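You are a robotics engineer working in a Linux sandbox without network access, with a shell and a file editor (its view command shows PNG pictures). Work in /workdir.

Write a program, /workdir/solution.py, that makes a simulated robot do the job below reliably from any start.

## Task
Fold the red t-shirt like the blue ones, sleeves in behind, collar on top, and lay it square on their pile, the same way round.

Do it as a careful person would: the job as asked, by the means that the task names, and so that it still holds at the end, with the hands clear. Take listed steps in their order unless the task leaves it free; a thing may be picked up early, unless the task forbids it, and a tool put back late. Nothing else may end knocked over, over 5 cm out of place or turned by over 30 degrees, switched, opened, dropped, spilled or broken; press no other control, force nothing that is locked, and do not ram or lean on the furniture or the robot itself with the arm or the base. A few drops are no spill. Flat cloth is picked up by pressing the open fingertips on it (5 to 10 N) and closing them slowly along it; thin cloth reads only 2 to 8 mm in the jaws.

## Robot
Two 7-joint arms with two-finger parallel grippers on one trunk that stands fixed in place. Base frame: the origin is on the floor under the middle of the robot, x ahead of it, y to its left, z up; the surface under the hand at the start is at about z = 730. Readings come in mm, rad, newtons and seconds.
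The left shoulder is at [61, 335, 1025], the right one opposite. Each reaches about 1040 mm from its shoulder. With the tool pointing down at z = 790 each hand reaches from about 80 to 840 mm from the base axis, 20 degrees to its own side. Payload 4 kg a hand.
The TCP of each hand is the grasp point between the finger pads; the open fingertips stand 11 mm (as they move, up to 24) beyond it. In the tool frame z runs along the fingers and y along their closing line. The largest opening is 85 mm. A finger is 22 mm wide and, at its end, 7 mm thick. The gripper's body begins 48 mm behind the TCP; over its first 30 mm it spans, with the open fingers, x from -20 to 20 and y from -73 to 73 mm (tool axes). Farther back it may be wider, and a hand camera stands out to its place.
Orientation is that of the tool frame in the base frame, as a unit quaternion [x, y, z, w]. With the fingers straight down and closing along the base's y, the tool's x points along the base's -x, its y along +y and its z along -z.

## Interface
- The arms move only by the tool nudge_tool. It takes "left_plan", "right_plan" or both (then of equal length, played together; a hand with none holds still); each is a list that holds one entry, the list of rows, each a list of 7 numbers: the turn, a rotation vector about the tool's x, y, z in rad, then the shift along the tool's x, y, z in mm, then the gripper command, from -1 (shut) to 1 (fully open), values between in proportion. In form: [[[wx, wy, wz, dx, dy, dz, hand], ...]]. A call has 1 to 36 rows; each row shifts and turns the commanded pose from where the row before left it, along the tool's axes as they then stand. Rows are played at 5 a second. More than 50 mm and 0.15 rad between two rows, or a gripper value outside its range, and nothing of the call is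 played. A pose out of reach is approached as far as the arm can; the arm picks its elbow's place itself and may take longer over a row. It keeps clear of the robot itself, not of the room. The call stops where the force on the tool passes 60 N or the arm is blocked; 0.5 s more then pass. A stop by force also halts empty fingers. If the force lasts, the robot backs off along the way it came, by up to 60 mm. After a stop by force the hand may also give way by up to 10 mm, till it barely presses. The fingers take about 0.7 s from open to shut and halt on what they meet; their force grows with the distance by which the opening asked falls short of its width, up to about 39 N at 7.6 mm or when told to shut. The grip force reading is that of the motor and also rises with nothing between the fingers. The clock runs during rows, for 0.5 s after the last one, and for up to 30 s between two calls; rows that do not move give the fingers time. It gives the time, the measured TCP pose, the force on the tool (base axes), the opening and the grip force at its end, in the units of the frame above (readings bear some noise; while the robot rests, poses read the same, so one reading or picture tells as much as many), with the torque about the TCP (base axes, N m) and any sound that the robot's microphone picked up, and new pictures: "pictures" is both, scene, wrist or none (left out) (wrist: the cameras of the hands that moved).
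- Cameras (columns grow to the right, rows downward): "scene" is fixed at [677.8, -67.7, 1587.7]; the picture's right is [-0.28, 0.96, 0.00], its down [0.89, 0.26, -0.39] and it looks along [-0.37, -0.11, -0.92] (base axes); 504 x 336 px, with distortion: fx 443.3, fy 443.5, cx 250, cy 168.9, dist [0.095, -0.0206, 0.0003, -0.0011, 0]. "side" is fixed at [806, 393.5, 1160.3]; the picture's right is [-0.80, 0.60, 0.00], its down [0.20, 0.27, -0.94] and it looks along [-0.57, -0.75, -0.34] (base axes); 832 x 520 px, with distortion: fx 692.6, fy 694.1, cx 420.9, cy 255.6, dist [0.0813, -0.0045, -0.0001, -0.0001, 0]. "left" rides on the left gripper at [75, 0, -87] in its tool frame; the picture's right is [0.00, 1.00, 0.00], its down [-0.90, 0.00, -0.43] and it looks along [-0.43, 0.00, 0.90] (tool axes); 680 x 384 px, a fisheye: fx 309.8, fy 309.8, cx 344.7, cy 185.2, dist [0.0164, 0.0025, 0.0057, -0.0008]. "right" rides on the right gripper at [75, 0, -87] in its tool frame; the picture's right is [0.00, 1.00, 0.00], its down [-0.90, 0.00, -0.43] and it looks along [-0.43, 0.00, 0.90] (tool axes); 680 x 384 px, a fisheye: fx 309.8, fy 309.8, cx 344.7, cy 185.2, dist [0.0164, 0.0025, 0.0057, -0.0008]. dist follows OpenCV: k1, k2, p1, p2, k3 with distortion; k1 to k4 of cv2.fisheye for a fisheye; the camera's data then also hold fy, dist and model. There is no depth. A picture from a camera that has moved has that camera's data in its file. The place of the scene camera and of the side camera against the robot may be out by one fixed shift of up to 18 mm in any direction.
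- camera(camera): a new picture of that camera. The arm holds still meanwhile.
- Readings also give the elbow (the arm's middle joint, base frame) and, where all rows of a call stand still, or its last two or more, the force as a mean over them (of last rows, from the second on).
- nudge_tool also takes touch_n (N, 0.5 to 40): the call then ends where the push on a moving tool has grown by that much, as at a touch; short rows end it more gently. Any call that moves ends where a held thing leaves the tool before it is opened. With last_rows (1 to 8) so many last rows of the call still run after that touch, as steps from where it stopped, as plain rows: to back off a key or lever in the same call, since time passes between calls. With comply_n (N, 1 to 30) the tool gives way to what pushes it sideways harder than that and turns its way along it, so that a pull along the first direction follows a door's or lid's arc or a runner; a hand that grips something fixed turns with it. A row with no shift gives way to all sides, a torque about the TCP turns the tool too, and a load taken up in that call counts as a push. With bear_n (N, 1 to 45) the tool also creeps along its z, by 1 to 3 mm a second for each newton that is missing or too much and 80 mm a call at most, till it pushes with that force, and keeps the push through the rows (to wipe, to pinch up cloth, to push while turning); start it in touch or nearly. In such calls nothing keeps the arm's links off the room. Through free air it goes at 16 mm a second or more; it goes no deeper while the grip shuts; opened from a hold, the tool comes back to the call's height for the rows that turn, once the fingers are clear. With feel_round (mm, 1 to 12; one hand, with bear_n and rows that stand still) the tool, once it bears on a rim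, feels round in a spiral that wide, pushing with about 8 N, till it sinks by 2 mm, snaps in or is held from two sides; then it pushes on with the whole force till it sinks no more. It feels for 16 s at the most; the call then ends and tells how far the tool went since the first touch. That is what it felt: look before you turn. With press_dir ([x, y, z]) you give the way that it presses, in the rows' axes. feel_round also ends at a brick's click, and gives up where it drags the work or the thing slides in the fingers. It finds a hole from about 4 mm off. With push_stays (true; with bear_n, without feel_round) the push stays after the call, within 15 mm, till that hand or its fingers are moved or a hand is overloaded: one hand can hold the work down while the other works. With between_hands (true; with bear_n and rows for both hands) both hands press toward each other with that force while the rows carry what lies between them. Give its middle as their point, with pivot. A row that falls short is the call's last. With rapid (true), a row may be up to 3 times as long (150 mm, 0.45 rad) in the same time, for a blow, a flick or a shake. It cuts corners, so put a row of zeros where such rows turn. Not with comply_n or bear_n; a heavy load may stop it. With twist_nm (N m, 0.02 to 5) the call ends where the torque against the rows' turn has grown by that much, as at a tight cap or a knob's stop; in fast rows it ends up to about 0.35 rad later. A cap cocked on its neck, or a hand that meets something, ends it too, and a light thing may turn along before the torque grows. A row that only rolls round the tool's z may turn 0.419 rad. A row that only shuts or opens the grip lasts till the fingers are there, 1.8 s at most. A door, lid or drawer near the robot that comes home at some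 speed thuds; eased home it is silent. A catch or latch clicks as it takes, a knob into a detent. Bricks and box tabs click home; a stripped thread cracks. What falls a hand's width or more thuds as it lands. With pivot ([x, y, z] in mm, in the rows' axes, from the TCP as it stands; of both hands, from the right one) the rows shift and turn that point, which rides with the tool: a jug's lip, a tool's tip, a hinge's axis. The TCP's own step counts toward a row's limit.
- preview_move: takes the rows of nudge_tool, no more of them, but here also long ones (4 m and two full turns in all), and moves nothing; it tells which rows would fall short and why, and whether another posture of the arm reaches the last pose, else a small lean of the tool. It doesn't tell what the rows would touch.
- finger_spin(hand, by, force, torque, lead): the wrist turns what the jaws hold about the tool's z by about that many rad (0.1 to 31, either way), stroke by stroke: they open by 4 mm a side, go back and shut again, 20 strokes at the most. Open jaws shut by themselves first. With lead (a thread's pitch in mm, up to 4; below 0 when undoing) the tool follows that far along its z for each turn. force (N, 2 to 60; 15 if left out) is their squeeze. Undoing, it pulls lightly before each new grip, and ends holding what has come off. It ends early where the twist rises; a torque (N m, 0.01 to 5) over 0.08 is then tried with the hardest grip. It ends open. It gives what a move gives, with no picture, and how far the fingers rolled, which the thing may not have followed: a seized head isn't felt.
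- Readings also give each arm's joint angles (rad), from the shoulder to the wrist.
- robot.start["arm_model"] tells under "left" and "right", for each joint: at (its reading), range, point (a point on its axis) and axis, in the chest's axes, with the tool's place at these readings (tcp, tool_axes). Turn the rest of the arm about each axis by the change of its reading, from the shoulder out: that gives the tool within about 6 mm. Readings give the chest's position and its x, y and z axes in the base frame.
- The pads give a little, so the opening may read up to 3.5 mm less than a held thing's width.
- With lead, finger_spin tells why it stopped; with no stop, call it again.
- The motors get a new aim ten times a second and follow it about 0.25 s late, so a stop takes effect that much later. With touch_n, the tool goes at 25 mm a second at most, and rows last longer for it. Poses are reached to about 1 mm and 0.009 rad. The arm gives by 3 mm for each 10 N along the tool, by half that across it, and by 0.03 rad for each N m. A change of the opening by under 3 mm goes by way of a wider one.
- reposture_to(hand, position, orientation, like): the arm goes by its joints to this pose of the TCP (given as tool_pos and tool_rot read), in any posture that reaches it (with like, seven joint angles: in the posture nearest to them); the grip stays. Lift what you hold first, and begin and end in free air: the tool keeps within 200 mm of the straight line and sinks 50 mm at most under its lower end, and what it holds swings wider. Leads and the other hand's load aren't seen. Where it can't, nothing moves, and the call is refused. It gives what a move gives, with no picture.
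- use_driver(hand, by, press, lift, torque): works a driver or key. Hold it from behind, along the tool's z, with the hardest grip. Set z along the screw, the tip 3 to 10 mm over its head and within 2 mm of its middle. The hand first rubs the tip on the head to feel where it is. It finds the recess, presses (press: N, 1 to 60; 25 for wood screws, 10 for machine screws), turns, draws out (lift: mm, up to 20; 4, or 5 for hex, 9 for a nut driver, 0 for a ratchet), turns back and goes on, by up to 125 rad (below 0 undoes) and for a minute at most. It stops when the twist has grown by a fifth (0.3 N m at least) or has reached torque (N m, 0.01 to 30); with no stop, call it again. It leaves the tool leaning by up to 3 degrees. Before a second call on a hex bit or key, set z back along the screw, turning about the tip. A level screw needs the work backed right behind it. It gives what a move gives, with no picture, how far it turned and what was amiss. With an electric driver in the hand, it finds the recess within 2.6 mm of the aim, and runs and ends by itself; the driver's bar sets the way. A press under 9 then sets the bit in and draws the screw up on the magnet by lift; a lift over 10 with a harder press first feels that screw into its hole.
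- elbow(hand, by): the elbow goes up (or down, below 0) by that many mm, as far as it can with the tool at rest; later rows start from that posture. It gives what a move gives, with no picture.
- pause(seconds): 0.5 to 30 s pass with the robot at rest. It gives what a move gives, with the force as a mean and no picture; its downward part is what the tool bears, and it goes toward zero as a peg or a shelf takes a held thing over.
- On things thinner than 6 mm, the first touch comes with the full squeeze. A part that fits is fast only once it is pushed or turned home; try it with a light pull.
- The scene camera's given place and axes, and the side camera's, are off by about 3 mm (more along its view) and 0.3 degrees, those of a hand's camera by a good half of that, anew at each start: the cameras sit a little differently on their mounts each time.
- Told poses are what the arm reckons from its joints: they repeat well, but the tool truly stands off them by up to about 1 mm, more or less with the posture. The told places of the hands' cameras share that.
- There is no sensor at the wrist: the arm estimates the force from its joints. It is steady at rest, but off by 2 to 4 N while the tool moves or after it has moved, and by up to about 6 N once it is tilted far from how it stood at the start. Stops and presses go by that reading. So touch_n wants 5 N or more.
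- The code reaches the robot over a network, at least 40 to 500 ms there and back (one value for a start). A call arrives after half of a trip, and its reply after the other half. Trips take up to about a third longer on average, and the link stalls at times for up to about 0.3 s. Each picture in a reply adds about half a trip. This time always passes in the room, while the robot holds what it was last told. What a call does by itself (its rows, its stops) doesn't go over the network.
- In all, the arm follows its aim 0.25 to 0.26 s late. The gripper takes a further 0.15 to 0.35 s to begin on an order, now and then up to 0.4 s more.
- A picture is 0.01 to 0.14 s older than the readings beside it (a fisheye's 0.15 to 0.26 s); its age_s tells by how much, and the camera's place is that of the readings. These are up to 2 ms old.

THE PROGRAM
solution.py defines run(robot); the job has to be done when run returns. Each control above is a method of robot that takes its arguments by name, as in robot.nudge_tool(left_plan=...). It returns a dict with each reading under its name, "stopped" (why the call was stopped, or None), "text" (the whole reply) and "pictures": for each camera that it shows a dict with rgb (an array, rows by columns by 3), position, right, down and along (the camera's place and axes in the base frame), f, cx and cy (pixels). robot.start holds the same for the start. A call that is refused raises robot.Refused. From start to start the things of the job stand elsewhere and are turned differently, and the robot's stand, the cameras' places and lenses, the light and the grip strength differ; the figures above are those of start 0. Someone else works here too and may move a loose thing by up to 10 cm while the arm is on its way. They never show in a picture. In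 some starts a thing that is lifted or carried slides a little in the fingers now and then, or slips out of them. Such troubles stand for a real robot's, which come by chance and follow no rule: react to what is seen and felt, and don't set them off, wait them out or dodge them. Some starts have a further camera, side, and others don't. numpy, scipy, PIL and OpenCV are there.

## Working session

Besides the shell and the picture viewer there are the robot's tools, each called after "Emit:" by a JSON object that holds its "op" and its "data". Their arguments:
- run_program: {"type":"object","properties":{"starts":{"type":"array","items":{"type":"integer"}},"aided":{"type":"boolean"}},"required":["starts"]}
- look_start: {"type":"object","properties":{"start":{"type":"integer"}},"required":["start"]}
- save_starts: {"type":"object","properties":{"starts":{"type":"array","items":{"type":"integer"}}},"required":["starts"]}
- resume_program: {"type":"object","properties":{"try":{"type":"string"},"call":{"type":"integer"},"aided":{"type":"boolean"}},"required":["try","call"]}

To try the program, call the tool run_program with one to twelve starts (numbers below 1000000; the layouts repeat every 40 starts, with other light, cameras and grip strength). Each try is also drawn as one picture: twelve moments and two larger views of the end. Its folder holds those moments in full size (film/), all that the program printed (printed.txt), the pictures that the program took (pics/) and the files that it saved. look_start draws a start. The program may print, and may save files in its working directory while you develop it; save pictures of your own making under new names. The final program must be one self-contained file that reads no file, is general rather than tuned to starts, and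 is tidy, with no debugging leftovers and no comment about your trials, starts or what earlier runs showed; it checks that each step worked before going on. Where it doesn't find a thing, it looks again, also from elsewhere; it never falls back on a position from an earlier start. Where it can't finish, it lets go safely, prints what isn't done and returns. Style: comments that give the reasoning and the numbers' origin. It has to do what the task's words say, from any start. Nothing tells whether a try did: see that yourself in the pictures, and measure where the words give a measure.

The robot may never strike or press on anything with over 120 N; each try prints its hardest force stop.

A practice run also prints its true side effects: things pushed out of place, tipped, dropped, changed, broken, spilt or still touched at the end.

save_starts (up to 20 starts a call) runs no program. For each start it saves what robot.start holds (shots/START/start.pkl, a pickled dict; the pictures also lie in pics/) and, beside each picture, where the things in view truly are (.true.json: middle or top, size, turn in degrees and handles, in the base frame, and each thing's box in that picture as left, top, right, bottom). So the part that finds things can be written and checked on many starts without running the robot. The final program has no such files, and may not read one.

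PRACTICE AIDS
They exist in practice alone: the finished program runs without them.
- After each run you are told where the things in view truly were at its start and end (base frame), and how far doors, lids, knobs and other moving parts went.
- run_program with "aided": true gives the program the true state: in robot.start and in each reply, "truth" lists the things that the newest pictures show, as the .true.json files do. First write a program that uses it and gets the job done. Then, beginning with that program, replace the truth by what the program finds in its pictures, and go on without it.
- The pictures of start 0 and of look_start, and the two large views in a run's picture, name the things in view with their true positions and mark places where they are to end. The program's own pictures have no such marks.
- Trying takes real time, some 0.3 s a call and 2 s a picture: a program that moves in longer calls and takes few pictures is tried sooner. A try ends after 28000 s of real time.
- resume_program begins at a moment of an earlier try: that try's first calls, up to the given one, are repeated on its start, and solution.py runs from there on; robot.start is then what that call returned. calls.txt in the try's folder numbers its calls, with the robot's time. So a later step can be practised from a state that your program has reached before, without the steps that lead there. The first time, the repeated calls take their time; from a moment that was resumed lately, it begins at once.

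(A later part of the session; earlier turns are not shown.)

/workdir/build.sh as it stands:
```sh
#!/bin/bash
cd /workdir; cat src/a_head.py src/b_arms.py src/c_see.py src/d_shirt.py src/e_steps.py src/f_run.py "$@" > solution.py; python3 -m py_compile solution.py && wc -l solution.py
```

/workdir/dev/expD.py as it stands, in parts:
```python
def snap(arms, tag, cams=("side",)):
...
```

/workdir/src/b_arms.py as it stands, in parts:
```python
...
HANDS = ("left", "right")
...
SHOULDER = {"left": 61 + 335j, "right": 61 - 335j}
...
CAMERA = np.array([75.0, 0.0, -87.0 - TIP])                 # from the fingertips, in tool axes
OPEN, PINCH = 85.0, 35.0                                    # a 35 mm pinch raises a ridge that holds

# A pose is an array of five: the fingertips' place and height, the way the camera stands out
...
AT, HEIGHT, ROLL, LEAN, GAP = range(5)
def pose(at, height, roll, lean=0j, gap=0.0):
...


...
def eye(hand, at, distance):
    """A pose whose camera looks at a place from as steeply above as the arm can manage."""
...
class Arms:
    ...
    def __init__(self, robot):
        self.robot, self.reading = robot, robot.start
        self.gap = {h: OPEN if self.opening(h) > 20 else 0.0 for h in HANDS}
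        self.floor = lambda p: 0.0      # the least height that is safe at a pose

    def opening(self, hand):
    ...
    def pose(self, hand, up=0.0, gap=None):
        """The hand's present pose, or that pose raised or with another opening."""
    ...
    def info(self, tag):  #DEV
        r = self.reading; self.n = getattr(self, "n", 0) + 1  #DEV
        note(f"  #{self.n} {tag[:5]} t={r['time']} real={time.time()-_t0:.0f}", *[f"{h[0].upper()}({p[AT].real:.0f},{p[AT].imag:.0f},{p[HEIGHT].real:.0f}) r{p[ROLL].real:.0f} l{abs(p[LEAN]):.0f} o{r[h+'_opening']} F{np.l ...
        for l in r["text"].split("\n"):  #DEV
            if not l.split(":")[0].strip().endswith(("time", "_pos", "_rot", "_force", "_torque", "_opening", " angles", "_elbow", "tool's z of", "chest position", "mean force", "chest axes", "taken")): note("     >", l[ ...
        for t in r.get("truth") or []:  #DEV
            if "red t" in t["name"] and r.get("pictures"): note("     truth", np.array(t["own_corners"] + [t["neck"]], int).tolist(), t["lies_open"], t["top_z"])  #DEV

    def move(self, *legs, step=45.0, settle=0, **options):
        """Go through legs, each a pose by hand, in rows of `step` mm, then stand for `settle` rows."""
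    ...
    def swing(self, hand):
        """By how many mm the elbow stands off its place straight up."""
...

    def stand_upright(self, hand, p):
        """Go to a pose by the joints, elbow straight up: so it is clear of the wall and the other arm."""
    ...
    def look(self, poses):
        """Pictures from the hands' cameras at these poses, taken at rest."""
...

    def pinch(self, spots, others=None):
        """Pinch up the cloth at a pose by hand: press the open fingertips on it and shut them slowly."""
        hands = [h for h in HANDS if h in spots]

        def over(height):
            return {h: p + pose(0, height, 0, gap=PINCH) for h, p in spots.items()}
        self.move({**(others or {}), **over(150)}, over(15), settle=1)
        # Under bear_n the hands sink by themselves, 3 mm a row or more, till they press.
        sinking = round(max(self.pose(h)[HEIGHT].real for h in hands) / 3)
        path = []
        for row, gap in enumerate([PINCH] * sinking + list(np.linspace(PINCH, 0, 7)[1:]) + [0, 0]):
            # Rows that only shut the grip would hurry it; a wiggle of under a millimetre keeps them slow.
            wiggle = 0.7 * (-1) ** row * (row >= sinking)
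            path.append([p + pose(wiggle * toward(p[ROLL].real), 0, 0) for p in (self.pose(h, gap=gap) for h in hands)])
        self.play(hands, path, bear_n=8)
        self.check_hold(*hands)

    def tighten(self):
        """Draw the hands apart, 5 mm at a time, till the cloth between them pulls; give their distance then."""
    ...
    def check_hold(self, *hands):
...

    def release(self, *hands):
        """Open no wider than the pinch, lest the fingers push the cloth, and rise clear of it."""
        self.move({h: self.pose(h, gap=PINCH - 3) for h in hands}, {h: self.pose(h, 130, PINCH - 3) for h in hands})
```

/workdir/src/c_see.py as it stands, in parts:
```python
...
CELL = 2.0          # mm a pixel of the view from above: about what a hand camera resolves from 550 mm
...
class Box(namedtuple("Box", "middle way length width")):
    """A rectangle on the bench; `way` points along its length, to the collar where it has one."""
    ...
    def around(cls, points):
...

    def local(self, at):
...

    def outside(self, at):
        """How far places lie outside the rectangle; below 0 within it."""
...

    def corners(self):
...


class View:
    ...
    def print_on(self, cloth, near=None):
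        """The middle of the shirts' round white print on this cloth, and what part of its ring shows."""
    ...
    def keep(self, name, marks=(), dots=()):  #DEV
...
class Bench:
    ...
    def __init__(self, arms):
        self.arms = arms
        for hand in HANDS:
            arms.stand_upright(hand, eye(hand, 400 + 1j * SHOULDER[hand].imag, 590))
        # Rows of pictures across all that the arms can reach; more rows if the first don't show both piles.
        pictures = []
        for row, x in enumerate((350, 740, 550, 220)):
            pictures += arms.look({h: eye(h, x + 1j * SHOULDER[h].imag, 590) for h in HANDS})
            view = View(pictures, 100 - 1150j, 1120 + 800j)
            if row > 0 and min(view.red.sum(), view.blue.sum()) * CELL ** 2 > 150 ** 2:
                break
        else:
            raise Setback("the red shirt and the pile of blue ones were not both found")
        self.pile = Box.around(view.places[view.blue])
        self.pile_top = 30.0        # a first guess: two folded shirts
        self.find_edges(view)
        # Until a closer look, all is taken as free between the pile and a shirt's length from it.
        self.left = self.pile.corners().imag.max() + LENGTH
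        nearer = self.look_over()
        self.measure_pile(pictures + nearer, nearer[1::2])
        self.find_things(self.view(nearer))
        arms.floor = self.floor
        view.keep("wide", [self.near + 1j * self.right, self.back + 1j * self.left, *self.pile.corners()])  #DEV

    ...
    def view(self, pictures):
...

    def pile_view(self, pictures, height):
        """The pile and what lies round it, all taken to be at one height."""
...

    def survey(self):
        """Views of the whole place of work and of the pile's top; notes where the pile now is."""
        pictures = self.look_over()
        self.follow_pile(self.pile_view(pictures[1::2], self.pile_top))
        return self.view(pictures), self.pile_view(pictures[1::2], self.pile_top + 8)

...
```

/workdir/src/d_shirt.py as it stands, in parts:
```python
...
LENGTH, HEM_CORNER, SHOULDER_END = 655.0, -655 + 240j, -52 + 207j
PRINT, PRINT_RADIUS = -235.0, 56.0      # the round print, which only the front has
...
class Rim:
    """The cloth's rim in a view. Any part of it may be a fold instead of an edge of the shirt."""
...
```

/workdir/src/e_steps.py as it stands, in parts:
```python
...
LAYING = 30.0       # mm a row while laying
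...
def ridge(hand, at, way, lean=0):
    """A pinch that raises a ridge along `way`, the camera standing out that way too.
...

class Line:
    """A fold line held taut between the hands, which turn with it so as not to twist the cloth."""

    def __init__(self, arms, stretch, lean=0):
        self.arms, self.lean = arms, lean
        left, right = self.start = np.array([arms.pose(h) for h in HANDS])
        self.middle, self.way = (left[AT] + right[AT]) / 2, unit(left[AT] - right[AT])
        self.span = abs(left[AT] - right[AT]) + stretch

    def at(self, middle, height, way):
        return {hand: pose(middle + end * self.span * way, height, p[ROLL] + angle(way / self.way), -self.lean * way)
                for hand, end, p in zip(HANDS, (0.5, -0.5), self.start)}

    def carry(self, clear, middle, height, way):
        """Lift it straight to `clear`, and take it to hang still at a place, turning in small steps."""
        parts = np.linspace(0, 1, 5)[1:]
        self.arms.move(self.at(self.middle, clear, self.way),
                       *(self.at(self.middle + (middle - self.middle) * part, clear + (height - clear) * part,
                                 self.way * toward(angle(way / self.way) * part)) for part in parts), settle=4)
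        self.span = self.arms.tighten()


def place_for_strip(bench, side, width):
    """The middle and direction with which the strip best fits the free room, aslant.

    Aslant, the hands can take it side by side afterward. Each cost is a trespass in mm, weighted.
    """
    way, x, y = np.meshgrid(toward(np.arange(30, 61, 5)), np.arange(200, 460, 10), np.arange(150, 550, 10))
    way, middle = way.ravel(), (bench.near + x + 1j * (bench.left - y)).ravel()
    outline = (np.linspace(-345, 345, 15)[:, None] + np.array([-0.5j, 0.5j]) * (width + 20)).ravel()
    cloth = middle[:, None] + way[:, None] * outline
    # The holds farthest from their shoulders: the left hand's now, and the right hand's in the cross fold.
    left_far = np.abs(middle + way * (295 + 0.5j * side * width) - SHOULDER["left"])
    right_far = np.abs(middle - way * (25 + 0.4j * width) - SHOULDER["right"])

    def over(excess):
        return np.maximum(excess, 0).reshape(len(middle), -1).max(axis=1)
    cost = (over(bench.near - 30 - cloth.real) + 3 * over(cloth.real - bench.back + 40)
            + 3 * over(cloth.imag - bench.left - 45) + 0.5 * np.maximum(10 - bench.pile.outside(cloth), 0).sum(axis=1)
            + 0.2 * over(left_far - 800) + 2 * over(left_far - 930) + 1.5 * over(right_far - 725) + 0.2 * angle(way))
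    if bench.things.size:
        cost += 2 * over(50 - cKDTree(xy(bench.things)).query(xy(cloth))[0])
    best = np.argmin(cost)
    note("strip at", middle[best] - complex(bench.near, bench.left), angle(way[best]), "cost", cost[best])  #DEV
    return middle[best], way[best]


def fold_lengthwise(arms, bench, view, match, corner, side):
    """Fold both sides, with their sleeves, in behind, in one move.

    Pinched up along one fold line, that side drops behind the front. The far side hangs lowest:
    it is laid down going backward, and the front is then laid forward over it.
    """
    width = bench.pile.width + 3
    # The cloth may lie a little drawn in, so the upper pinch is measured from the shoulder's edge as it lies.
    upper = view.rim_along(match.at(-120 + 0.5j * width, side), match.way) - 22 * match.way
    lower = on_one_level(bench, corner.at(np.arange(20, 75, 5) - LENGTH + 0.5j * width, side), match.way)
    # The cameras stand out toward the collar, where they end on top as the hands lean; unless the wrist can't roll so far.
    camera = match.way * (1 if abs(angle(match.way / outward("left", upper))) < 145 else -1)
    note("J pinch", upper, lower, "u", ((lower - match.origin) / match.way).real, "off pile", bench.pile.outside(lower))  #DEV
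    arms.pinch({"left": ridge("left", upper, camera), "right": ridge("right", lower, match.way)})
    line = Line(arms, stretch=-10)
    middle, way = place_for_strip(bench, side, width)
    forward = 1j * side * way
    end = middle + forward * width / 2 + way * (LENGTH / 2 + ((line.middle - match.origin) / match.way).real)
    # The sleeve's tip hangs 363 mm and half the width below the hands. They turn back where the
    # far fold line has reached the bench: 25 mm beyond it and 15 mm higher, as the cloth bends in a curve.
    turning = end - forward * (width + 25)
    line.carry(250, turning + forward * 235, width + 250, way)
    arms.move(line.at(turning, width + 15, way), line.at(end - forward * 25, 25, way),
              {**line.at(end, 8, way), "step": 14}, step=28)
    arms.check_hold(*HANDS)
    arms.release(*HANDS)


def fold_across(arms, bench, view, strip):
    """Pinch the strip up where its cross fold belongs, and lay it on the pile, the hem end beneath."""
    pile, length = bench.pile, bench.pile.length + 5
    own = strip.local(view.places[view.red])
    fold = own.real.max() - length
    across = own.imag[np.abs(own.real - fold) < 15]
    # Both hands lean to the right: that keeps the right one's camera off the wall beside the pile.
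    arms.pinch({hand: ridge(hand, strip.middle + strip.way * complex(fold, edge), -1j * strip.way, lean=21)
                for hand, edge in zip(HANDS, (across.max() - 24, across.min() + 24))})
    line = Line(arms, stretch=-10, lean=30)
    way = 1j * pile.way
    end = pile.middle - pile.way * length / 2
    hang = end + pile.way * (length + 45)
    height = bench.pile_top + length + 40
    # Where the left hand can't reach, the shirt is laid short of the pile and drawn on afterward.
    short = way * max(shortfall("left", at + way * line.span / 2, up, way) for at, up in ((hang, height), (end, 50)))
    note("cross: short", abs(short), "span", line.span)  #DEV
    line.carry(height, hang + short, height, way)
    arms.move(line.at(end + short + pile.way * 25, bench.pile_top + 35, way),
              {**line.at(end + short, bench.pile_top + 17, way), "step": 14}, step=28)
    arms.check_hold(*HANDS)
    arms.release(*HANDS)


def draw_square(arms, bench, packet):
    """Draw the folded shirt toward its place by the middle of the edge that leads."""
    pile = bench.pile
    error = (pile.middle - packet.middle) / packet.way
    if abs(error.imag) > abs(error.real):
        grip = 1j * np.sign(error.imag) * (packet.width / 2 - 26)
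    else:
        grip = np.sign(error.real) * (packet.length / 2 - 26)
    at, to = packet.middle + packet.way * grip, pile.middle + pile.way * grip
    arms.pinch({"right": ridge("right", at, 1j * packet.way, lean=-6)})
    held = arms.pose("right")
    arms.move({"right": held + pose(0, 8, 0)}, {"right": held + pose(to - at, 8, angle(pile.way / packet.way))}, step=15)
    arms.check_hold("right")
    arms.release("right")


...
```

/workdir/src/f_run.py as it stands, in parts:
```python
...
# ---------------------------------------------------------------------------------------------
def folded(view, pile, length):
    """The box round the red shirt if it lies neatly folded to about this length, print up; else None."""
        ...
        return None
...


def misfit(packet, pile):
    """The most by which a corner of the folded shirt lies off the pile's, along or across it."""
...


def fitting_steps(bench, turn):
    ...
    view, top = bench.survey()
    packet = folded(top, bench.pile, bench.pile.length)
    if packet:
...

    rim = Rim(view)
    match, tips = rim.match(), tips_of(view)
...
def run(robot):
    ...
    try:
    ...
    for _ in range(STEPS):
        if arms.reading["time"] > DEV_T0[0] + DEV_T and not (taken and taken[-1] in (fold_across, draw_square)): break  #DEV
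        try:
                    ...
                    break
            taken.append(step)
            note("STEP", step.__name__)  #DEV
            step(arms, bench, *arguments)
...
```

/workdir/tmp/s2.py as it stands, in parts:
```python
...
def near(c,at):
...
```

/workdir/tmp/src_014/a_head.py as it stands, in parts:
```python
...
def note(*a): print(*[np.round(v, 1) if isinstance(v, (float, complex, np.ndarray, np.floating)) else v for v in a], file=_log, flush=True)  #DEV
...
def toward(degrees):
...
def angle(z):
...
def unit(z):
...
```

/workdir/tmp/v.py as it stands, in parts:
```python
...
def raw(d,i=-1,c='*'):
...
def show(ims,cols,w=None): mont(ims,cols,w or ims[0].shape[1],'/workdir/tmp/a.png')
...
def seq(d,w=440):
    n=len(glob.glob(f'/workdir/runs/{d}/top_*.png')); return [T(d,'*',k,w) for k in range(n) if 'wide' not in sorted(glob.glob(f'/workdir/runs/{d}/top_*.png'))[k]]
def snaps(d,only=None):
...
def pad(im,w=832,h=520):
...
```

View /workdir/tmp/a.png

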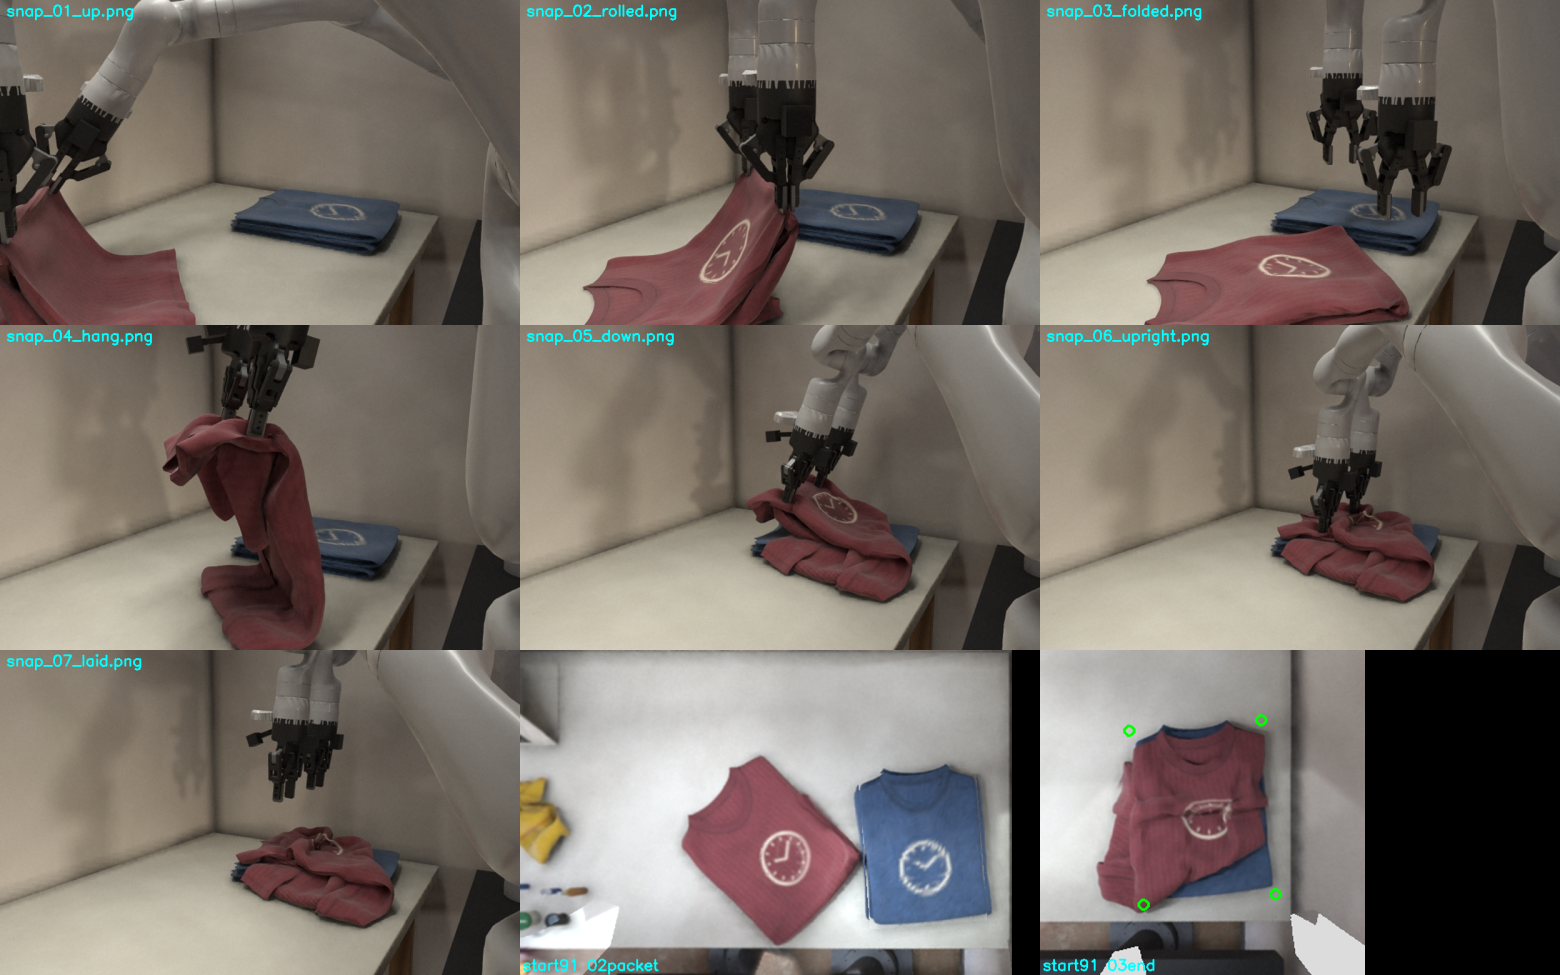

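```bash
cd /workdir && cp -r src tmp/src_015 && python3 - <<'EOF'
import re
s=open('src/b_arms.py').read()
s=s.replace('''OPEN, PINCH = 85.0, 35.0                                    # a 35 mm pinch raises a ridge that holds
''','''OPEN = 85.0
PINCH, DEEP_PINCH = 35.0, 56.0      # openings that raise a ridge of the shirt's two plies, or of a folded one's eight
''')
s=s.replace('''        self.floor = lambda p: 0.0      # the least height that is safe at a pose
''','''        self.pinched = dict.fromkeys(HANDS, PINCH)
        self.floor = lambda p: 0.0      # the least height that is safe at a pose
''')
s=s.replace('def pinch(self, spots, others=None):','def pinch(self, spots, others=None, width=PINCH):')
s=s.replace('''        hands = [h for h in HANDS if h in spots]

        def over(height):
            return {h: p + pose(0, height, 0, gap=PINCH) for h, p in spots.items()}
''','''        hands = [h for h in HANDS if h in spots]
        self.pinched.update(dict.fromkeys(hands, width))

        def over(height):
            return {h: p + pose(0, height, 0, gap=width) for h, p in spots.items()}
''')
s=s.replace("enumerate([PINCH] * sinking + list(np.linspace(PINCH, 0, 7)[1:]) + [0, 0])","enumerate([width] * sinking + list(np.linspace(width, 0, round(width / 6) + 1)[1:]) + [0, 0])")
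s=s.replace('''        self.move({h: self.pose(h, gap=PINCH - 3) for h in hands}, {h: self.pose(h, 130, PINCH - 3) for h in hands})''','''        self.move(*({h: self.pose(h, up, self.pinched[h] - 3) for h in hands} for up in (0, 130)))''')
s=s.replace('''sw{self.swing(h):.0f}" for h in HANDS for p in [self.pose(h)]])  #DEV''','''sw{self.swing(h):.0f}" for h in HANDS for p in [self.pose(h)]], f"ey{r['right_elbow'][1]:.0f}")  #DEV''')
open('src/b_arms.py','w').write(s)

s=open('src/e_steps.py').read()
a=s.index("class Line:"); b=s.index("def place_for_strip")
s=s[:a]+'''class Line:
    """A line of cloth held between the hands, which turn with it so as not to twist the cloth.

    Its `way` points from the right hand to the left one.
    """

    def __init__(self, arms, stretch=0):
        self.arms = arms
        left, right = self.start = np.array([arms.pose(h) for h in HANDS])
        self.middle, self.way = (left[AT] + right[AT]) / 2, unit(left[AT] - right[AT])
        self.span = abs(left[AT] - right[AT]) + stretch

    def at(self, middle, height, way=None, lean=0j):
        way = way or self.way
        return {hand: pose(middle + end * self.span * way, height, p[ROLL] + angle(way / self.way), lean)
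                for hand, end, p in zip(HANDS, (0.5, -0.5), self.start)}

    def carry(self, clear, middle, height, way, lean=0j):
        """Lift it straight to `clear`, and take it to hang still at a place, turning in small steps."""
        parts = np.linspace(0, 1, 5)[1:]
        self.arms.move(self.at(self.middle, clear),
                       *(self.at(self.middle + (middle - self.middle) * part, clear + (height - clear) * part,
                                 self.way * toward(angle(way / self.way) * part), lean * part) for part in parts), settle=3)


'''+s[b:]
s=s.replace('''    line.carry(250, turning + forward * 235, width + 250, way)
''','''    line.carry(250, turning + forward * 235, width + 250, way)
    line.span = arms.tighten()
''')
a=s.index("def fold_across"); b=s.index("def draw_square")
s=s[:a]+'''def pinch_both_edges(arms, view, box, along, inside, way, width):
    """Pinch a folded shirt `inside` both its sides, so far `along` from its middle, raising ridges along `way`."""
    own = box.local(view.places[view.red])
    across = own.imag[np.abs(own.real - along) < 15]
    arms.pinch({hand: ridge(hand, box.middle + box.way * complex(along, edge), way)
                for hand, edge in zip(HANDS, (across.max() - inside, across.min() + inside))}, width=width)
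    return Line(arms)


def fold_across(arms, bench, view, strip):
    """Roll the strip's lower end in behind, in two goes: lifted over 200 mm, its side folds come undone."""
    first = strip.length > LENGTH - 60
    piece = 160 if first else strip.length - (bench.pile.length - 10)
    line = pinch_both_edges(arms, view, strip, piece - strip.length / 2, 26, -1j * strip.way, PINCH + 8)
    if first:
        # The hem must swing clear of the bench, or it stays pointing forward. The lean swings it in.
        path = [(piece - 30, piece + 15, 20), (piece - 70, piece - 10, 20), (15, 35, 5), (0, 15, 0)]
    else:
        # The hands pass over the first fold, and the piece between rolls onto the bench like a tank's track.
        path = [(-0.8 * piece, 0.8 * piece + 10, 0), (-1.2 * piece, 0.8 * piece + 10, 0), (-2 * piece, 30, 0), (-2 * piece - 10, 15, 0)]
    arms.move(line.at(line.middle, 35), *(line.at(line.middle + strip.way * along, height, lean=lean * strip.way)
                                         for along, height, lean in path), step=LAYING)
    arms.check_hold(*HANDS)
    arms.release(*HANDS)


def lay_on_pile(arms, bench, view, packet):
    """Carry the folded shirt by all its layers, just behind where the hem ends, and lay it on the pile."""
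    pile, top = bench.pile, bench.pile_top
    grip = packet.length / 2 - 122
    line = pinch_both_edges(arms, view, packet, grip, 42, packet.way, DEEP_PINCH)
    way = pile.way * line.way / packet.way
    end = pile.middle + pile.way * packet.local(line.middle)
    clear = packet.length / 2 + grip + top + 35
    line.carry(clear, end - pile.way * 120, clear, way, 10 * pile.way)
    snap(arms, "hang")  #DEV
    # Going forward lays the long end. The collar droops 70 mm and would be swept under, so it lands going back.
    path = [(-100, 200, 12), (5, 90, 20), (35, 80, 20), (18, 50, 15), (0, 25, 5)]
    arms.move(*({**line.at(end + pile.way * along, top + height, way, lean * pile.way), "step": LAYING if height > 85 else 15}
                for along, height, lean in path))
    snap(arms, "upright")  #DEV
    arms.check_hold(*HANDS)
    arms.release(*HANDS)
    snap(arms, "laid")  #DEV


'''+s[b:]
s+='''def snap(arms, tag, c="side"):  #DEV
    if not DEV_SNAP: return  #DEV
    try: r = arms.robot.camera(camera=c)  #DEV
    except arms.robot.Refused: r = arms.robot.camera(camera="scene")  #DEV
    snap.n = getattr(snap, "n", 0) + 1; arms.n += 1  #DEV
    cv2.imwrite(f"snap_{snap.n:02d}_{tag}.png", list(r["pictures"].values())[0]["rgb"][..., ::-1])  #DEV
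    for t in r.get("truth") or []:  #DEV
        if "red t" in t["name"]: note("   snap", tag, np.array(t["own_corners"] + [t["neck"]], int).tolist(), t["top_z"])  #DEV
DEV_SNAP = True  #DEV
'''
open('src/e_steps.py','w').write(s)

s=open('src/f_run.py').read()
a=s.index("def folded("); b=s.index("def misfit")
s=s[:a]+'''def folded(view, pile):
    """The box round the red shirt if it lies folded to the pile's width, print up, collar ahead; else None."""
    if view.red.sum() * CELL ** 2 < 120 ** 2:
        return None
    cloth = view.places[view.red]
    box = Box.around(cloth)
    # The steps leave the collar between the pile's direction and 60 degrees to the left.
    box = box._replace(way=box.way * np.sign((box.way / toward(25)).real))
    fills = len(cloth) * CELL ** 2 / (box.length * box.width)
    mark, shows = view.print_on(view.red)
    off = box.local(mark) - (box.length / 2 + PRINT)
    note("SEE box", box.middle, angle(box.way), box.length, box.width, "fills", round(float(fills), 3) * 100, "print off", off, shows * 100)  #DEV
    square = fills > 0.86 and abs(box.width - pile.width) < 32 and -25 < angle(box.way) < 75
    return box if square and shows > 0.7 and abs(off.real) < 30 and abs(off.imag) < 22 else None


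'''+s[b:]
a=s.index("    packet = folded(top"); b=s.index("    rim = Rim(view)")
s=s[:a]+'''    packet = folded(top, bench.pile)
    if packet and bench.pile.outside(packet.middle) < 0 and abs(packet.length - bench.pile.length) < 25:
        top.keep("onpile", [*bench.pile.corners()], packet.corners())  #DEV
        note("PACKET misfit", misfit(packet, bench.pile), (packet.corners() - bench.pile.corners()) / bench.pile.way)  #DEV
        if misfit(packet, bench.pile) < 18:
            yield None
        yield draw_square, packet
    box = folded(view, bench.pile)
    if box:
        view.keep("box", [], box.corners())  #DEV
        if box.length > bench.pile.length + 25:
            yield fold_across, view, box
        elif box.length > bench.pile.length - 25:
            yield lay_on_pile, view, box

'''+s[b:]
s=s.replace("taken[-1] in (fold_across, draw_square)","taken[-1] in (fold_across, lay_on_pile, draw_square)")
s=s.replace('''            taken.append(step)
''','''            if step in DEV_STOP: return  #DEV
            taken.append(step)
''')
s+="DEV_STOP = ()  #DEV\n"
open('src/f_run.py','w').write(s)
s=open('src/c_see.py').read()
s=s.replace("self.pile_view(pictures[1::2], self.pile_top + 8)","self.pile_view(pictures[1::2], self.pile_top + 15)")
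open('src/c_see.py','w').write(s)
EOF
echo "DEV_STOP = (open_out, turn_over, fold_lengthwise); STEPS = 5" > dev/stop.py; ./build.sh dev/stop.py
```

```text
1135 solution.py
```

Emit:
{"op": "resume_program", "data": {"try": "015_start91", "call": 55, "aided": true}}

```text
start 91: the program ran to its end; ended at 226 s after 24 calls; force stops 0; side effects: none; picture: runs/020_start91/film.png
truly, at the start (base frame, mm): red t-shirt middle [536.0, 109.0, 769.0], its own corners (two of the hem, then the upper outer ends) [[460.0, 1.0, 732.0], [505.0, 70.0, 732.0], [598.0, 78.0, 731.0], [398.0, 66.0, 731.0]], the middle of its top edge [579.0, 223.0, 732.0], 14% lying open; folded blue t-shirt middle [491.0, -278.0, 759.0], turned -84.0 degrees; folded blue t-shirt middle [506.0, -267.0, 739.0], turned -87.0 degrees; winding key middle [381.0, 520.0, 774.0], turned -90.0 degrees; blue cell middle [381.0, 580.0, 755.0], turned -90.0 degrees; eye loupe middle [316.0, 570.0, 748.0], turned -90.0 degrees
truly, at the end (base frame, mm): red t-shirt middle [386.0, 9.0, 749.0], its own corners (two of the hem, then the upper outer ends) [[372.0, 126.0, 742.0], [454.0, 0.0, 737.0], [411.0, 110.0, 737.0], [449.0, 23.0, 733.0]], the middle of its top edge [520.0, 140.0, 732.0], 29% lying open; folded blue t-shirt middle [484.0, -288.0, 759.0], turned -78.0 degrees; folded blue t-shirt middle [497.0, -273.0, 739.0], turned -81.0 degrees
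Trying again, since a move was stopped: stopped in row 9 (right hand): the arm was blocked (upper arm on something outside); the commanded pose is now the measured one.
Trying again, since a move was stopped: stopped in row 3 (right hand): the arm was blocked (upper arm on something outside); the commanded pose is now the measured one.
Trying again, since a move was stopped: stopped in row 3 (right hand): the arm was blocked (upper arm on something outside); the commanded pose is now the measured one.
The red shirt does not lie folded on the pile: it did not come right in the steps allowed.
```

```bash
cd /workdir; d=020_start91; cut -c1-200 runs/$d/log.txt | uniq | tail -n +20; cat >> tmp/v.py <<'EOF'
def allt(d): 
    fs=[f for f in sorted(glob.glob(f'/workdir/runs/{d}/top_*.png')) if 'wide' not in f]; out=[]
    for f in fs:
        im=pad(cv2.imread(f)); cv2.putText(im,d[4:]+' '+os.path.basename(f).split('_')[1],(4,im.shape[0]-8),0,0.8,(255,255,0),2); out.append(im)
    return out
EOF
python3 -c "
exec(open('tmp/v.py').read())
d='$d'
show(snaps(d)+allt(d)[1:],3,520)
"
```

```text
STEP fold_across
  #9 nudge t=187.8 real=40 L(342,123,15) r-44 l0 o42.8 F1 sw39 R(519,-44,15) r-44 l0 o43.3 F2 sw2 ey-160
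  #10 nudge t=191.7 real=77 L(344,122,6) r-44 l0 o8.0 F9 sw38 R(520,-42,6) r-44 l1 o5.7 F9 sw2 ey-159
  #11 nudge t=195.5 real=144 L(342,123,13) r-44 l0 o6.7 F2 sw45 R(518,-43,12) r-44 l1 o2.3 F3 sw8 ey-153
  #12 nudge t=197.5 real=178 L(342,123,141) r-44 l0 o39.9 F2 sw47 R(518,-44,141) r-44 l0 o40.3 F1 sw4 ey-188
  #13 nudge t=200.3 real=184 L(380,234,393) r-17 l19 o85.3 F2 sw24 R(318,-282,392) r11 l19 o84.8 F2 sw32 ey-397
     truth [[441, 217, 732], [545, 71, 732], [658, 346, 736], [696, 244, 731], [773, 386, 732]] 0.4 772.0
  #14 nudge t=203.0 real=191 L(706,230,393) r-9 l19 o85.3 F2 sw15 R(628,-278,392) r6 l19 o84.8 F2 sw24 ey-296
     truth [[441, 217, 732], [545, 71, 732], [658, 346, 736], [696, 244, 731], [773, 386, 732]] 0.4 772.0
pile (482.6-275j) 4.7
SEE box (518.6+5j) -0.0 320.0 120.0 fills 61.7 print off (-443.6-5j) 0.0
SEE box (601.1+219.6j) 44.0 521.4 293.7 fills 92.3 print off (-4.5-9.9j) 100.0
STEP fold_across
  #15 nudge t=206.9 real=204 L(449,240,15) r-46 l0 o42.8 F2 sw39 R(615,70,13) r-46 l0 o43.3 F2 sw41 ey-71
  #16 nudge t=211.1 real=264 L(451,239,6) r-46 l1 o3.1 F9 sw39 R(616,71,6) r-46 l0 o6.3 F8 sw40 ey-71
  #17 nudge t=215.1 real=320 L(203,2,11) r-46 l1 o2.7 F3 sw38 R(370,-167,45) r-46 l1 o3.1 F6 sw44 ey-194
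  #18 nudge t=216.7 real=337 L(203,3,141) r-46 l0 o39.7 F2 sw38 R(368,-168,173) r-46 l0 o40.3 F1 sw37 ey-251
  #19 nudge t=219.7 real=344 L(337,180,333) r-24 l14 o85.3 F1 sw2 R(331,-255,339) r-3 l15 o85.3 F2 sw63 ey-428
     > the right upper arm leant on something, up to 20 N
     > stops so far: 1
     > stopped in row 9 (right hand): the arm was blocked (upper arm on something outside); the commanded pose is now the measured one
     truth [[372, 126, 742], [454, 0, 737], [411, 110, 737], [449, 23, 733], [520, 140, 732]] 0.3 789.0
SETBACK a move was stopped: stopped in row 9 (right hand): the arm was blocked (upper arm on something outside); the commanded pose is now the measured one
  #20 nudge t=220.6 real=345 L(337,180,333) r-24 l14 o85.3 F1 sw3 R(331,-255,339) r-3 l15 o85.3 F2 sw63 ey-428
     > stops so far: 1
  #21 nudge t=222.6 real=349 L(359,209,365) r-21 l17 o85.3 F4 sw4 R(327,-268,358) r5 l15 o85.3 F1 sw59 ey-428
     > the right upper arm leant on something, up to 90 N
     > hardest press of base, trunk or arm so far: 89 N
     > stops so far: 2
     > stopped in row 3 (right hand): the arm was blocked (upper arm on something outside); the commanded pose is now the measured one
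     truth [[372, 126, 742], [454, 0, 737], [411, 110, 737], [449, 23, 733], [520, 140, 732]] 0.3 789.0
SETBACK a move was stopped: stopped in row 3 (right hand): the arm was blocked (upper arm on something outside); the commanded pose is now the measured one
  #22 nudge t=223.5 real=350 L(359,209,365) r-21 l17 o85.3 F4 sw4 R(327,-268,358) r5 l15 o85.3 F2 sw59 ey-428
     > hardest press of base, trunk or arm so far: 89 N
     > stops so far: 2
  #23 nudge t=225.5 real=354 L(373,229,385) r-18 l18 o85.3 F2 sw11 R(323,-276,373) r10 l16 o85.3 F2 sw58 ey-428
     > the right upper arm leant on something, up to 93 N
     > hardest press of base, trunk or arm so far: 92 N
     > stops so far: 3
     > stopped in row 3 (right hand): the arm was blocked (upper arm on something outside); the commanded pose is now the measured one
     truth [[372, 126, 742], [454, 0, 737], [411, 110, 737], [449, 23, 733], [520, 140, 732]] 0.3 789.0
SETBACK a move was stopped: stopped in row 3 (right hand): the arm was blocked (upper arm on something outside); the commanded pose is now the measured one
  #24 nudge t=226.4 real=355 L(373,229,385) r-18 l18 o85.3 F2 sw11 R(323,-276,373) r10 l16 o85.3 F3 sw58 ey-428
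     > hardest press of base, trunk or arm so far: 92 N
     > stops so far: 3
```

View /workdir/tmp/a.png

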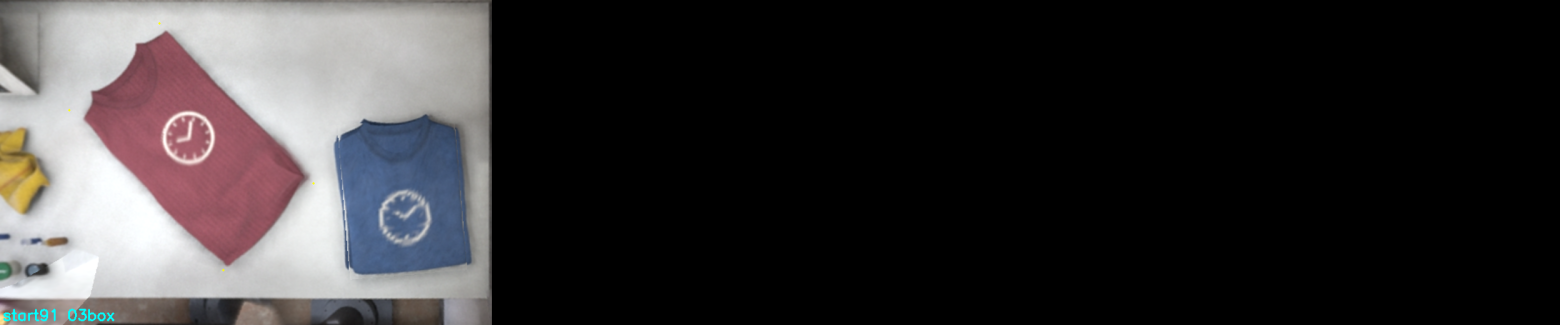

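```bash
cd /workdir && ls runs/020_start91/film; python3 -c "
exec(open('tmp/v.py').read())
d='020_start91'
fs=sorted(glob.glob(f'runs/{d}/film/*.png'))
show([pad(cv2.imread(f)) for f in fs[-2:]]+[pad(raw(d,k)) for k in (-2,-1)],2,700)
"
```

```text
00_159s.png
01_168s.png
02_168s.png
03_178s.png
04_188s.png
05_188s.png
06_200s.png
07_200s.png
08_211s.png
09_223s.png
10_223s.png
11_226s.png
```

View /workdir/tmp/a.png

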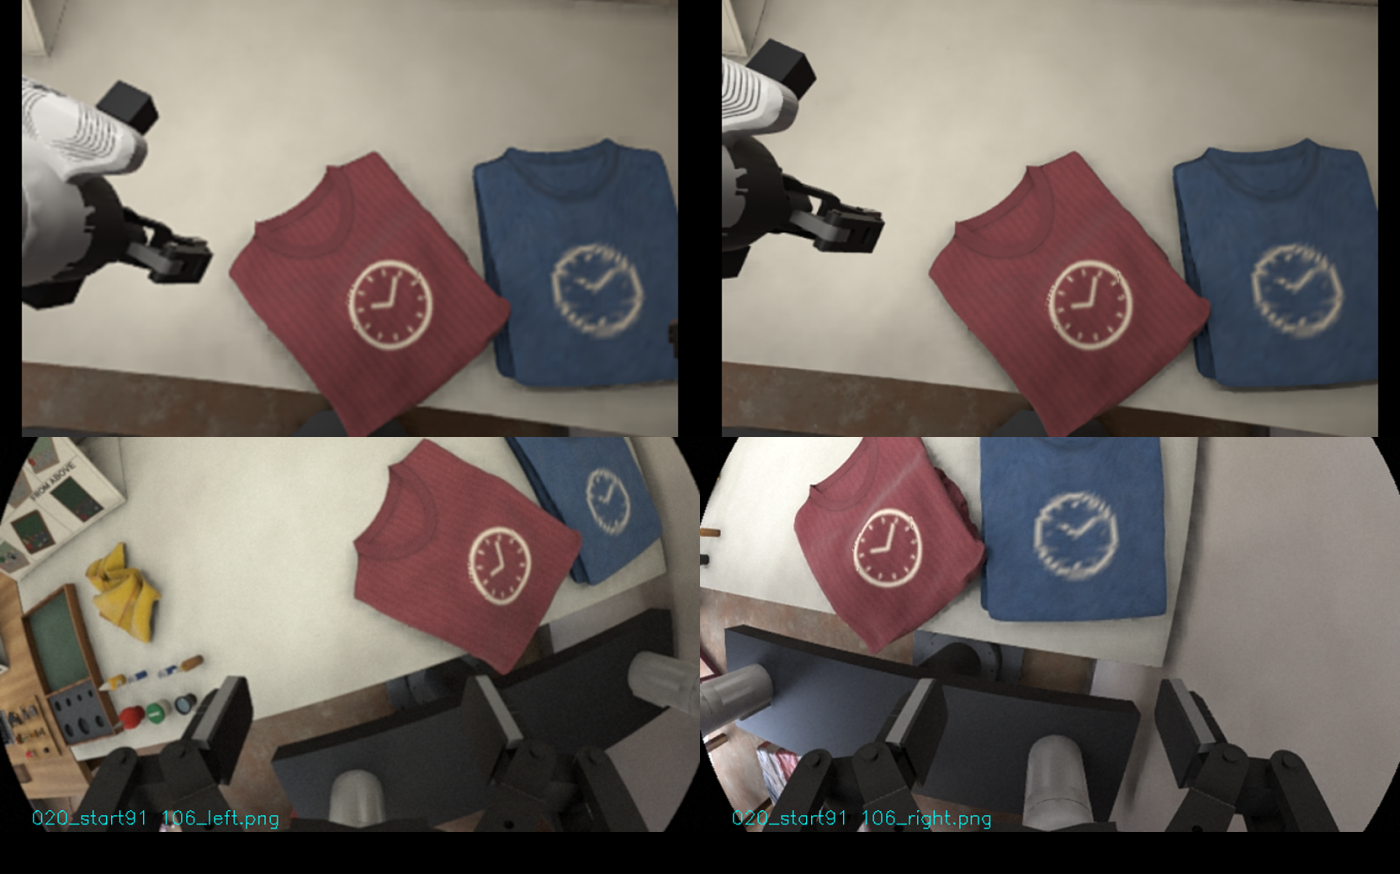

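```bash
cd /workdir && python3 - <<'EOF'
s=open('src/e_steps.py').read()
a=s.index("def pinch_both_edges"); b=s.index("def draw_square")
s=s[:a]+'''def pinch_both_edges(arms, view, box, along, inside, way, width, lean=0):
    """Pinch a folded shirt `inside` both its sides, so far `along` from its middle, raising ridges along `way`."""
    own = box.local(view.places[view.red])
    across = own.imag[np.abs(own.real - along) < 15]
    arms.pinch({hand: ridge(hand, box.middle + box.way * complex(along, edge), way, lean)
                for hand, edge in zip(HANDS, (across.max() - inside, across.min() + inside))}, width=width)
    return Line(arms)


def fold_across(arms, bench, view, strip):
    """Pinch the strip up where its cross fold belongs, draw the hem end in, and roll it under.

    Lifted by much over 200 mm, the side folds would come undone.
    """
    line = pinch_both_edges(arms, view, strip, strip.length / 2 - bench.pile.length + 2, 26, -1j * strip.way, PINCH + 8)
    path = [(10, 40), (170, 195), (205, 195), (-35, 195), (-195, 35), (-210, 15)]
    arms.move(*(line.at(line.middle + strip.way * along, height) for along, height in path), step=LAYING)
    arms.check_hold(*HANDS)
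    arms.release(*HANDS)


def lay_on_pile(arms, bench, view, packet):
    """Carry the folded shirt by all its layers, where the hem end surely lies beneath, and lay it on the pile."""
    pile, top = bench.pile, bench.pile_top
    line = pinch_both_edges(arms, view, packet, 15, 42, packet.way, DEEP_PINCH, lean=-15)
    way = pile.way * line.way / packet.way
    end = pile.middle + pile.way * packet.local(line.middle)
    line.carry(top + 225, end - pile.way * 90, top + 225, way, 10 * pile.way)
    snap(arms, "hang")  #DEV
    # The hands lean ahead to hold the collar up, as far as the right wrist can come toward its shoulder.
    lean = np.clip((abs(end + way * -100 - SHOULDER["right"]) - 250) / 6.5, 10, 32)
    # Going forward lays the lower end. The collar droops and would be swept under, so it lands going back.
    path = [(-75, 185, 0.5), (5, 100, 1), (35, 85, 1), (18, 50, 0.7), (0, 25, 0)]
    legs = [{**line.at(end + pile.way * along, top + height, way, part * lean * pile.way), "step": LAYING if height > 90 else 15}
            for along, height, part in path]
    arms.move(*legs[:3]); snap(arms, "down"); legs = legs[3:]  #DEV
    arms.move(*legs)
    snap(arms, "upright")  #DEV
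    arms.check_hold(*HANDS)
    arms.release(*HANDS)
    snap(arms, "laid")  #DEV


'''+s[b:]
open('src/e_steps.py','w').write(s)
s=open('src/c_see.py').read()
a=s.index("        pictures = []\n        for x, ahead in"); b=s.index("    def survey")
s=s[:a]+'''        near, far = ({"left": eye("left", complex(self.near + x, self.pile.middle.imag + 500), 520),
                      "right": eye("right", self.pile.middle + ahead, 520)} for x, ahead in ((170, -130), (500, 180)))
        # So near its shoulder, the right arm would swing its elbow into the wall unless it went by its joints.
        self.arms.move({"left": near["left"]})
        for hand in HANDS:
            if hand == "right" or self.arms.swing(hand) > 50:
                self.arms.stand_upright(hand, near[hand])
        return self.arms.look(near) + self.arms.look(far)

'''+s[b:]
open('src/c_see.py','w').write(s)
EOF
./build.sh dev/stop.py
```

```text
1131 solution.py
```

Emit:
{"op": "resume_program", "data": {"try": "015_start91", "call": 55, "aided": true}}

```text
start 91: the program ran to its end; ended at 222 s after 20 calls; force stops 0; side effects: none; picture: runs/021_start91/film.png
truly, at the start (base frame, mm): red t-shirt middle [536.0, 109.0, 769.0], its own corners (two of the hem, then the upper outer ends) [[460.0, 1.0, 732.0], [505.0, 70.0, 732.0], [598.0, 78.0, 731.0], [398.0, 66.0, 731.0]], the middle of its top edge [579.0, 223.0, 732.0], 14% lying open; folded blue t-shirt middle [491.0, -278.0, 759.0], turned -84.0 degrees; folded blue t-shirt middle [506.0, -267.0, 739.0], turned -87.0 degrees; winding key middle [381.0, 520.0, 774.0], turned -90.0 degrees; blue cell middle [381.0, 580.0, 755.0], turned -90.0 degrees; eye loupe middle [316.0, 570.0, 748.0], turned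 -90.0 degrees
truly, at the end (base frame, mm): red t-shirt middle [497.0, 106.0, 743.0], its own corners (two of the hem, then the upper outer ends) [[442.0, 141.0, 732.0], [543.0, 84.0, 732.0], [525.0, 201.0, 740.0], [568.0, 131.0, 740.0]], the middle of its top edge [621.0, 244.0, 732.0], 31% lying open; folded blue t-shirt middle [491.0, -278.0, 759.0], turned -84.0 degrees; folded blue t-shirt middle [506.0, -267.0, 739.0], turned -87.0 degrees
```

```bash
cd /workdir; d=021_start91; cut -c1-200 runs/$d/log.txt | uniq | tail -n +22; python3 -c "
exec(open('tmp/v.py').read())
d='$d'
show(snaps(d)+allt(d)[1:],3,520)
"
```

```text
SEE box (460.1-40.5j) -0.0 442.0 214.0 fills 62.6 print off (-446.1+40.5j) 0.0
SEE box (556.5+171.3j) 46.0 686.9 296.3 fills 93.0 print off (-2.1-10.7j) 100.0
STEP fold_across
  #13 nudge t=196.3 real=50 L(455,243,15) r-44 l0 o42.8 F2 sw33 R(629,77,14) r-44 l0 o43.3 F1 sw13 ey-90
  #14 nudge t=200.5 real=99 L(456,243,6) r-44 l0 o6.1 F8 sw34 R(630,78,7) r-44 l0 o7.6 F8 sw13 ey-89
  #15 nudge t=206.9 real=171 L(311,91,13) r-44 l0 o3.6 F3 sw35 R(484,-72,15) r-44 l1 o5.2 F9 sw21 ey-160
  #16 nudge t=210.4 real=199 L(310,92,142) r-44 l0 o40.3 F1 sw35 R(483,-72,140) r-44 l0 o39.9 F1 sw17 ey-196
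  #17 nudge t=213.1 real=201 L(379,236,391) r-17 l19 o85.3 F1 sw8 R(483,-72,140) r-44 l0 o39.9 F2 sw17 ey-196
  #18 repos t=217.6 real=206 L(379,236,391) r-17 l19 o85.3 F2 sw8 R(318,-280,393) r12 l19 o39.9 F1 sw1 ey-366
  #19 nudge t=219.3 real=209 L(378,237,392) r-17 l19 o85.3 F3 sw9 R(318,-281,392) r12 l19 o85.3 F2 sw2 ey-366
     truth [[442, 141, 732], [543, 84, 732], [525, 201, 740], [568, 131, 740], [621, 244, 732]] 0.3 769.0
  #20 nudge t=222.0 real=213 L(707,231,392) r-10 l19 o85.3 F3 sw1 R(628,-277,392) r6 l19 o85.3 F2 sw6 ey-314
     truth [[442, 141, 732], [543, 84, 732], [525, 201, 740], [568, 131, 740], [621, 244, 732]] 0.3 769.0
pile (482.5-273.3j) 5.0
SEE box (493.5-20.3j) 0.0 382.0 174.0 fills 45.0 print off (-449.5+20.3j) 0.0
SEE box (514.9+123.8j) 48.3 358.0 312.9 fills 87.9 print off (1.1-7.3j) 99.6
   corner flat 0.0 off 0.0 turn 0.0
MATCH score 43.0 way 50.3 side 1 corner 0 shoulder (-47.6+142.6j) front 99.6 {'hem': 0, 'side': 0, 'armpit': 0, 'cuff': 0, 'sleeve': 0, 'shoulder': 76, 'neck': 100}
```

View /workdir/tmp/a.png

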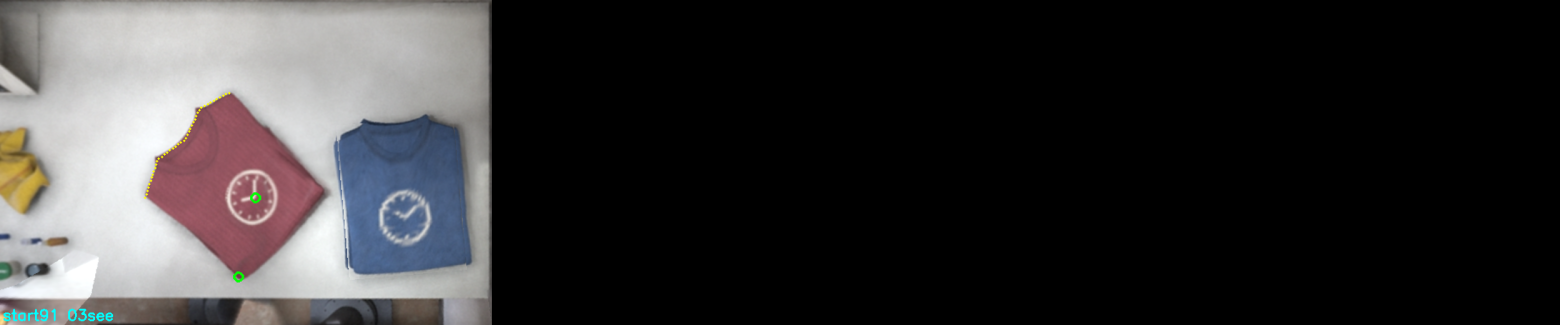

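```bash
cd /workdir && python3 - <<'EOF'
s=open('src/e_steps.py').read()
s=s.replace("strip.length / 2 - bench.pile.length + 2, 26, -1j * strip.way, PINCH + 8)","strip.length / 2 - bench.pile.length - 2, 54, -1j * strip.way, DEEP_PINCH - 4)")
s=s.replace("path = [(10, 40), (170, 195), (205, 195), (-35, 195), (-195, 35), (-210, 15)]","path = [(10, 40), (200, 235), (215, 235), (-40, 215), (-205, 35), (-220, 15)]")
open('src/e_steps.py','w').write(s)
s=open('src/f_run.py').read()
s=s.replace("abs(box.width - pile.width) < 32","abs(box.width - pile.width) < 52")
s=s.replace("square = fills > 0.86","square = fills > 0.84")
open('src/f_run.py','w').write(s)
EOF
./build.sh dev/stop.py
```

```text
1131 solution.py
```

Emit:
{"op": "resume_program", "data": {"try": "015_start91", "call": 55, "aided": true}}

```text
start 91: the program ran to its end; ended at 259 s after 34 calls; force stops 0; side effects: none; picture: runs/022_start91/film.png
truly, at the start (base frame, mm): red t-shirt middle [536.0, 109.0, 769.0], its own corners (two of the hem, then the upper outer ends) [[460.0, 1.0, 732.0], [505.0, 70.0, 732.0], [598.0, 78.0, 731.0], [398.0, 66.0, 731.0]], the middle of its top edge [579.0, 223.0, 732.0], 14% lying open; folded blue t-shirt middle [491.0, -278.0, 759.0], turned -84.0 degrees; folded blue t-shirt middle [506.0, -267.0, 739.0], turned -87.0 degrees; winding key middle [381.0, 520.0, 774.0], turned -90.0 degrees; blue cell middle [381.0, 580.0, 755.0], turned -90.0 degrees; eye loupe middle [316.0, 570.0, 748.0], turned -90.0 degrees
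truly, at the end (base frame, mm): red t-shirt middle [470.0, -224.0, 779.0], its own corners (two of the hem, then the upper outer ends) [[399.0, -58.0, 732.0], [524.0, -61.0, 732.0], [506.0, -317.0, 770.0], [511.0, -199.0, 778.0]], the middle of its top edge [600.0, -253.0, 771.0], 29% lying open; folded blue t-shirt middle [491.0, -278.0, 759.0], turned -84.0 degrees; folded blue t-shirt middle [506.0, -267.0, 739.0], turned -87.0 degrees
```

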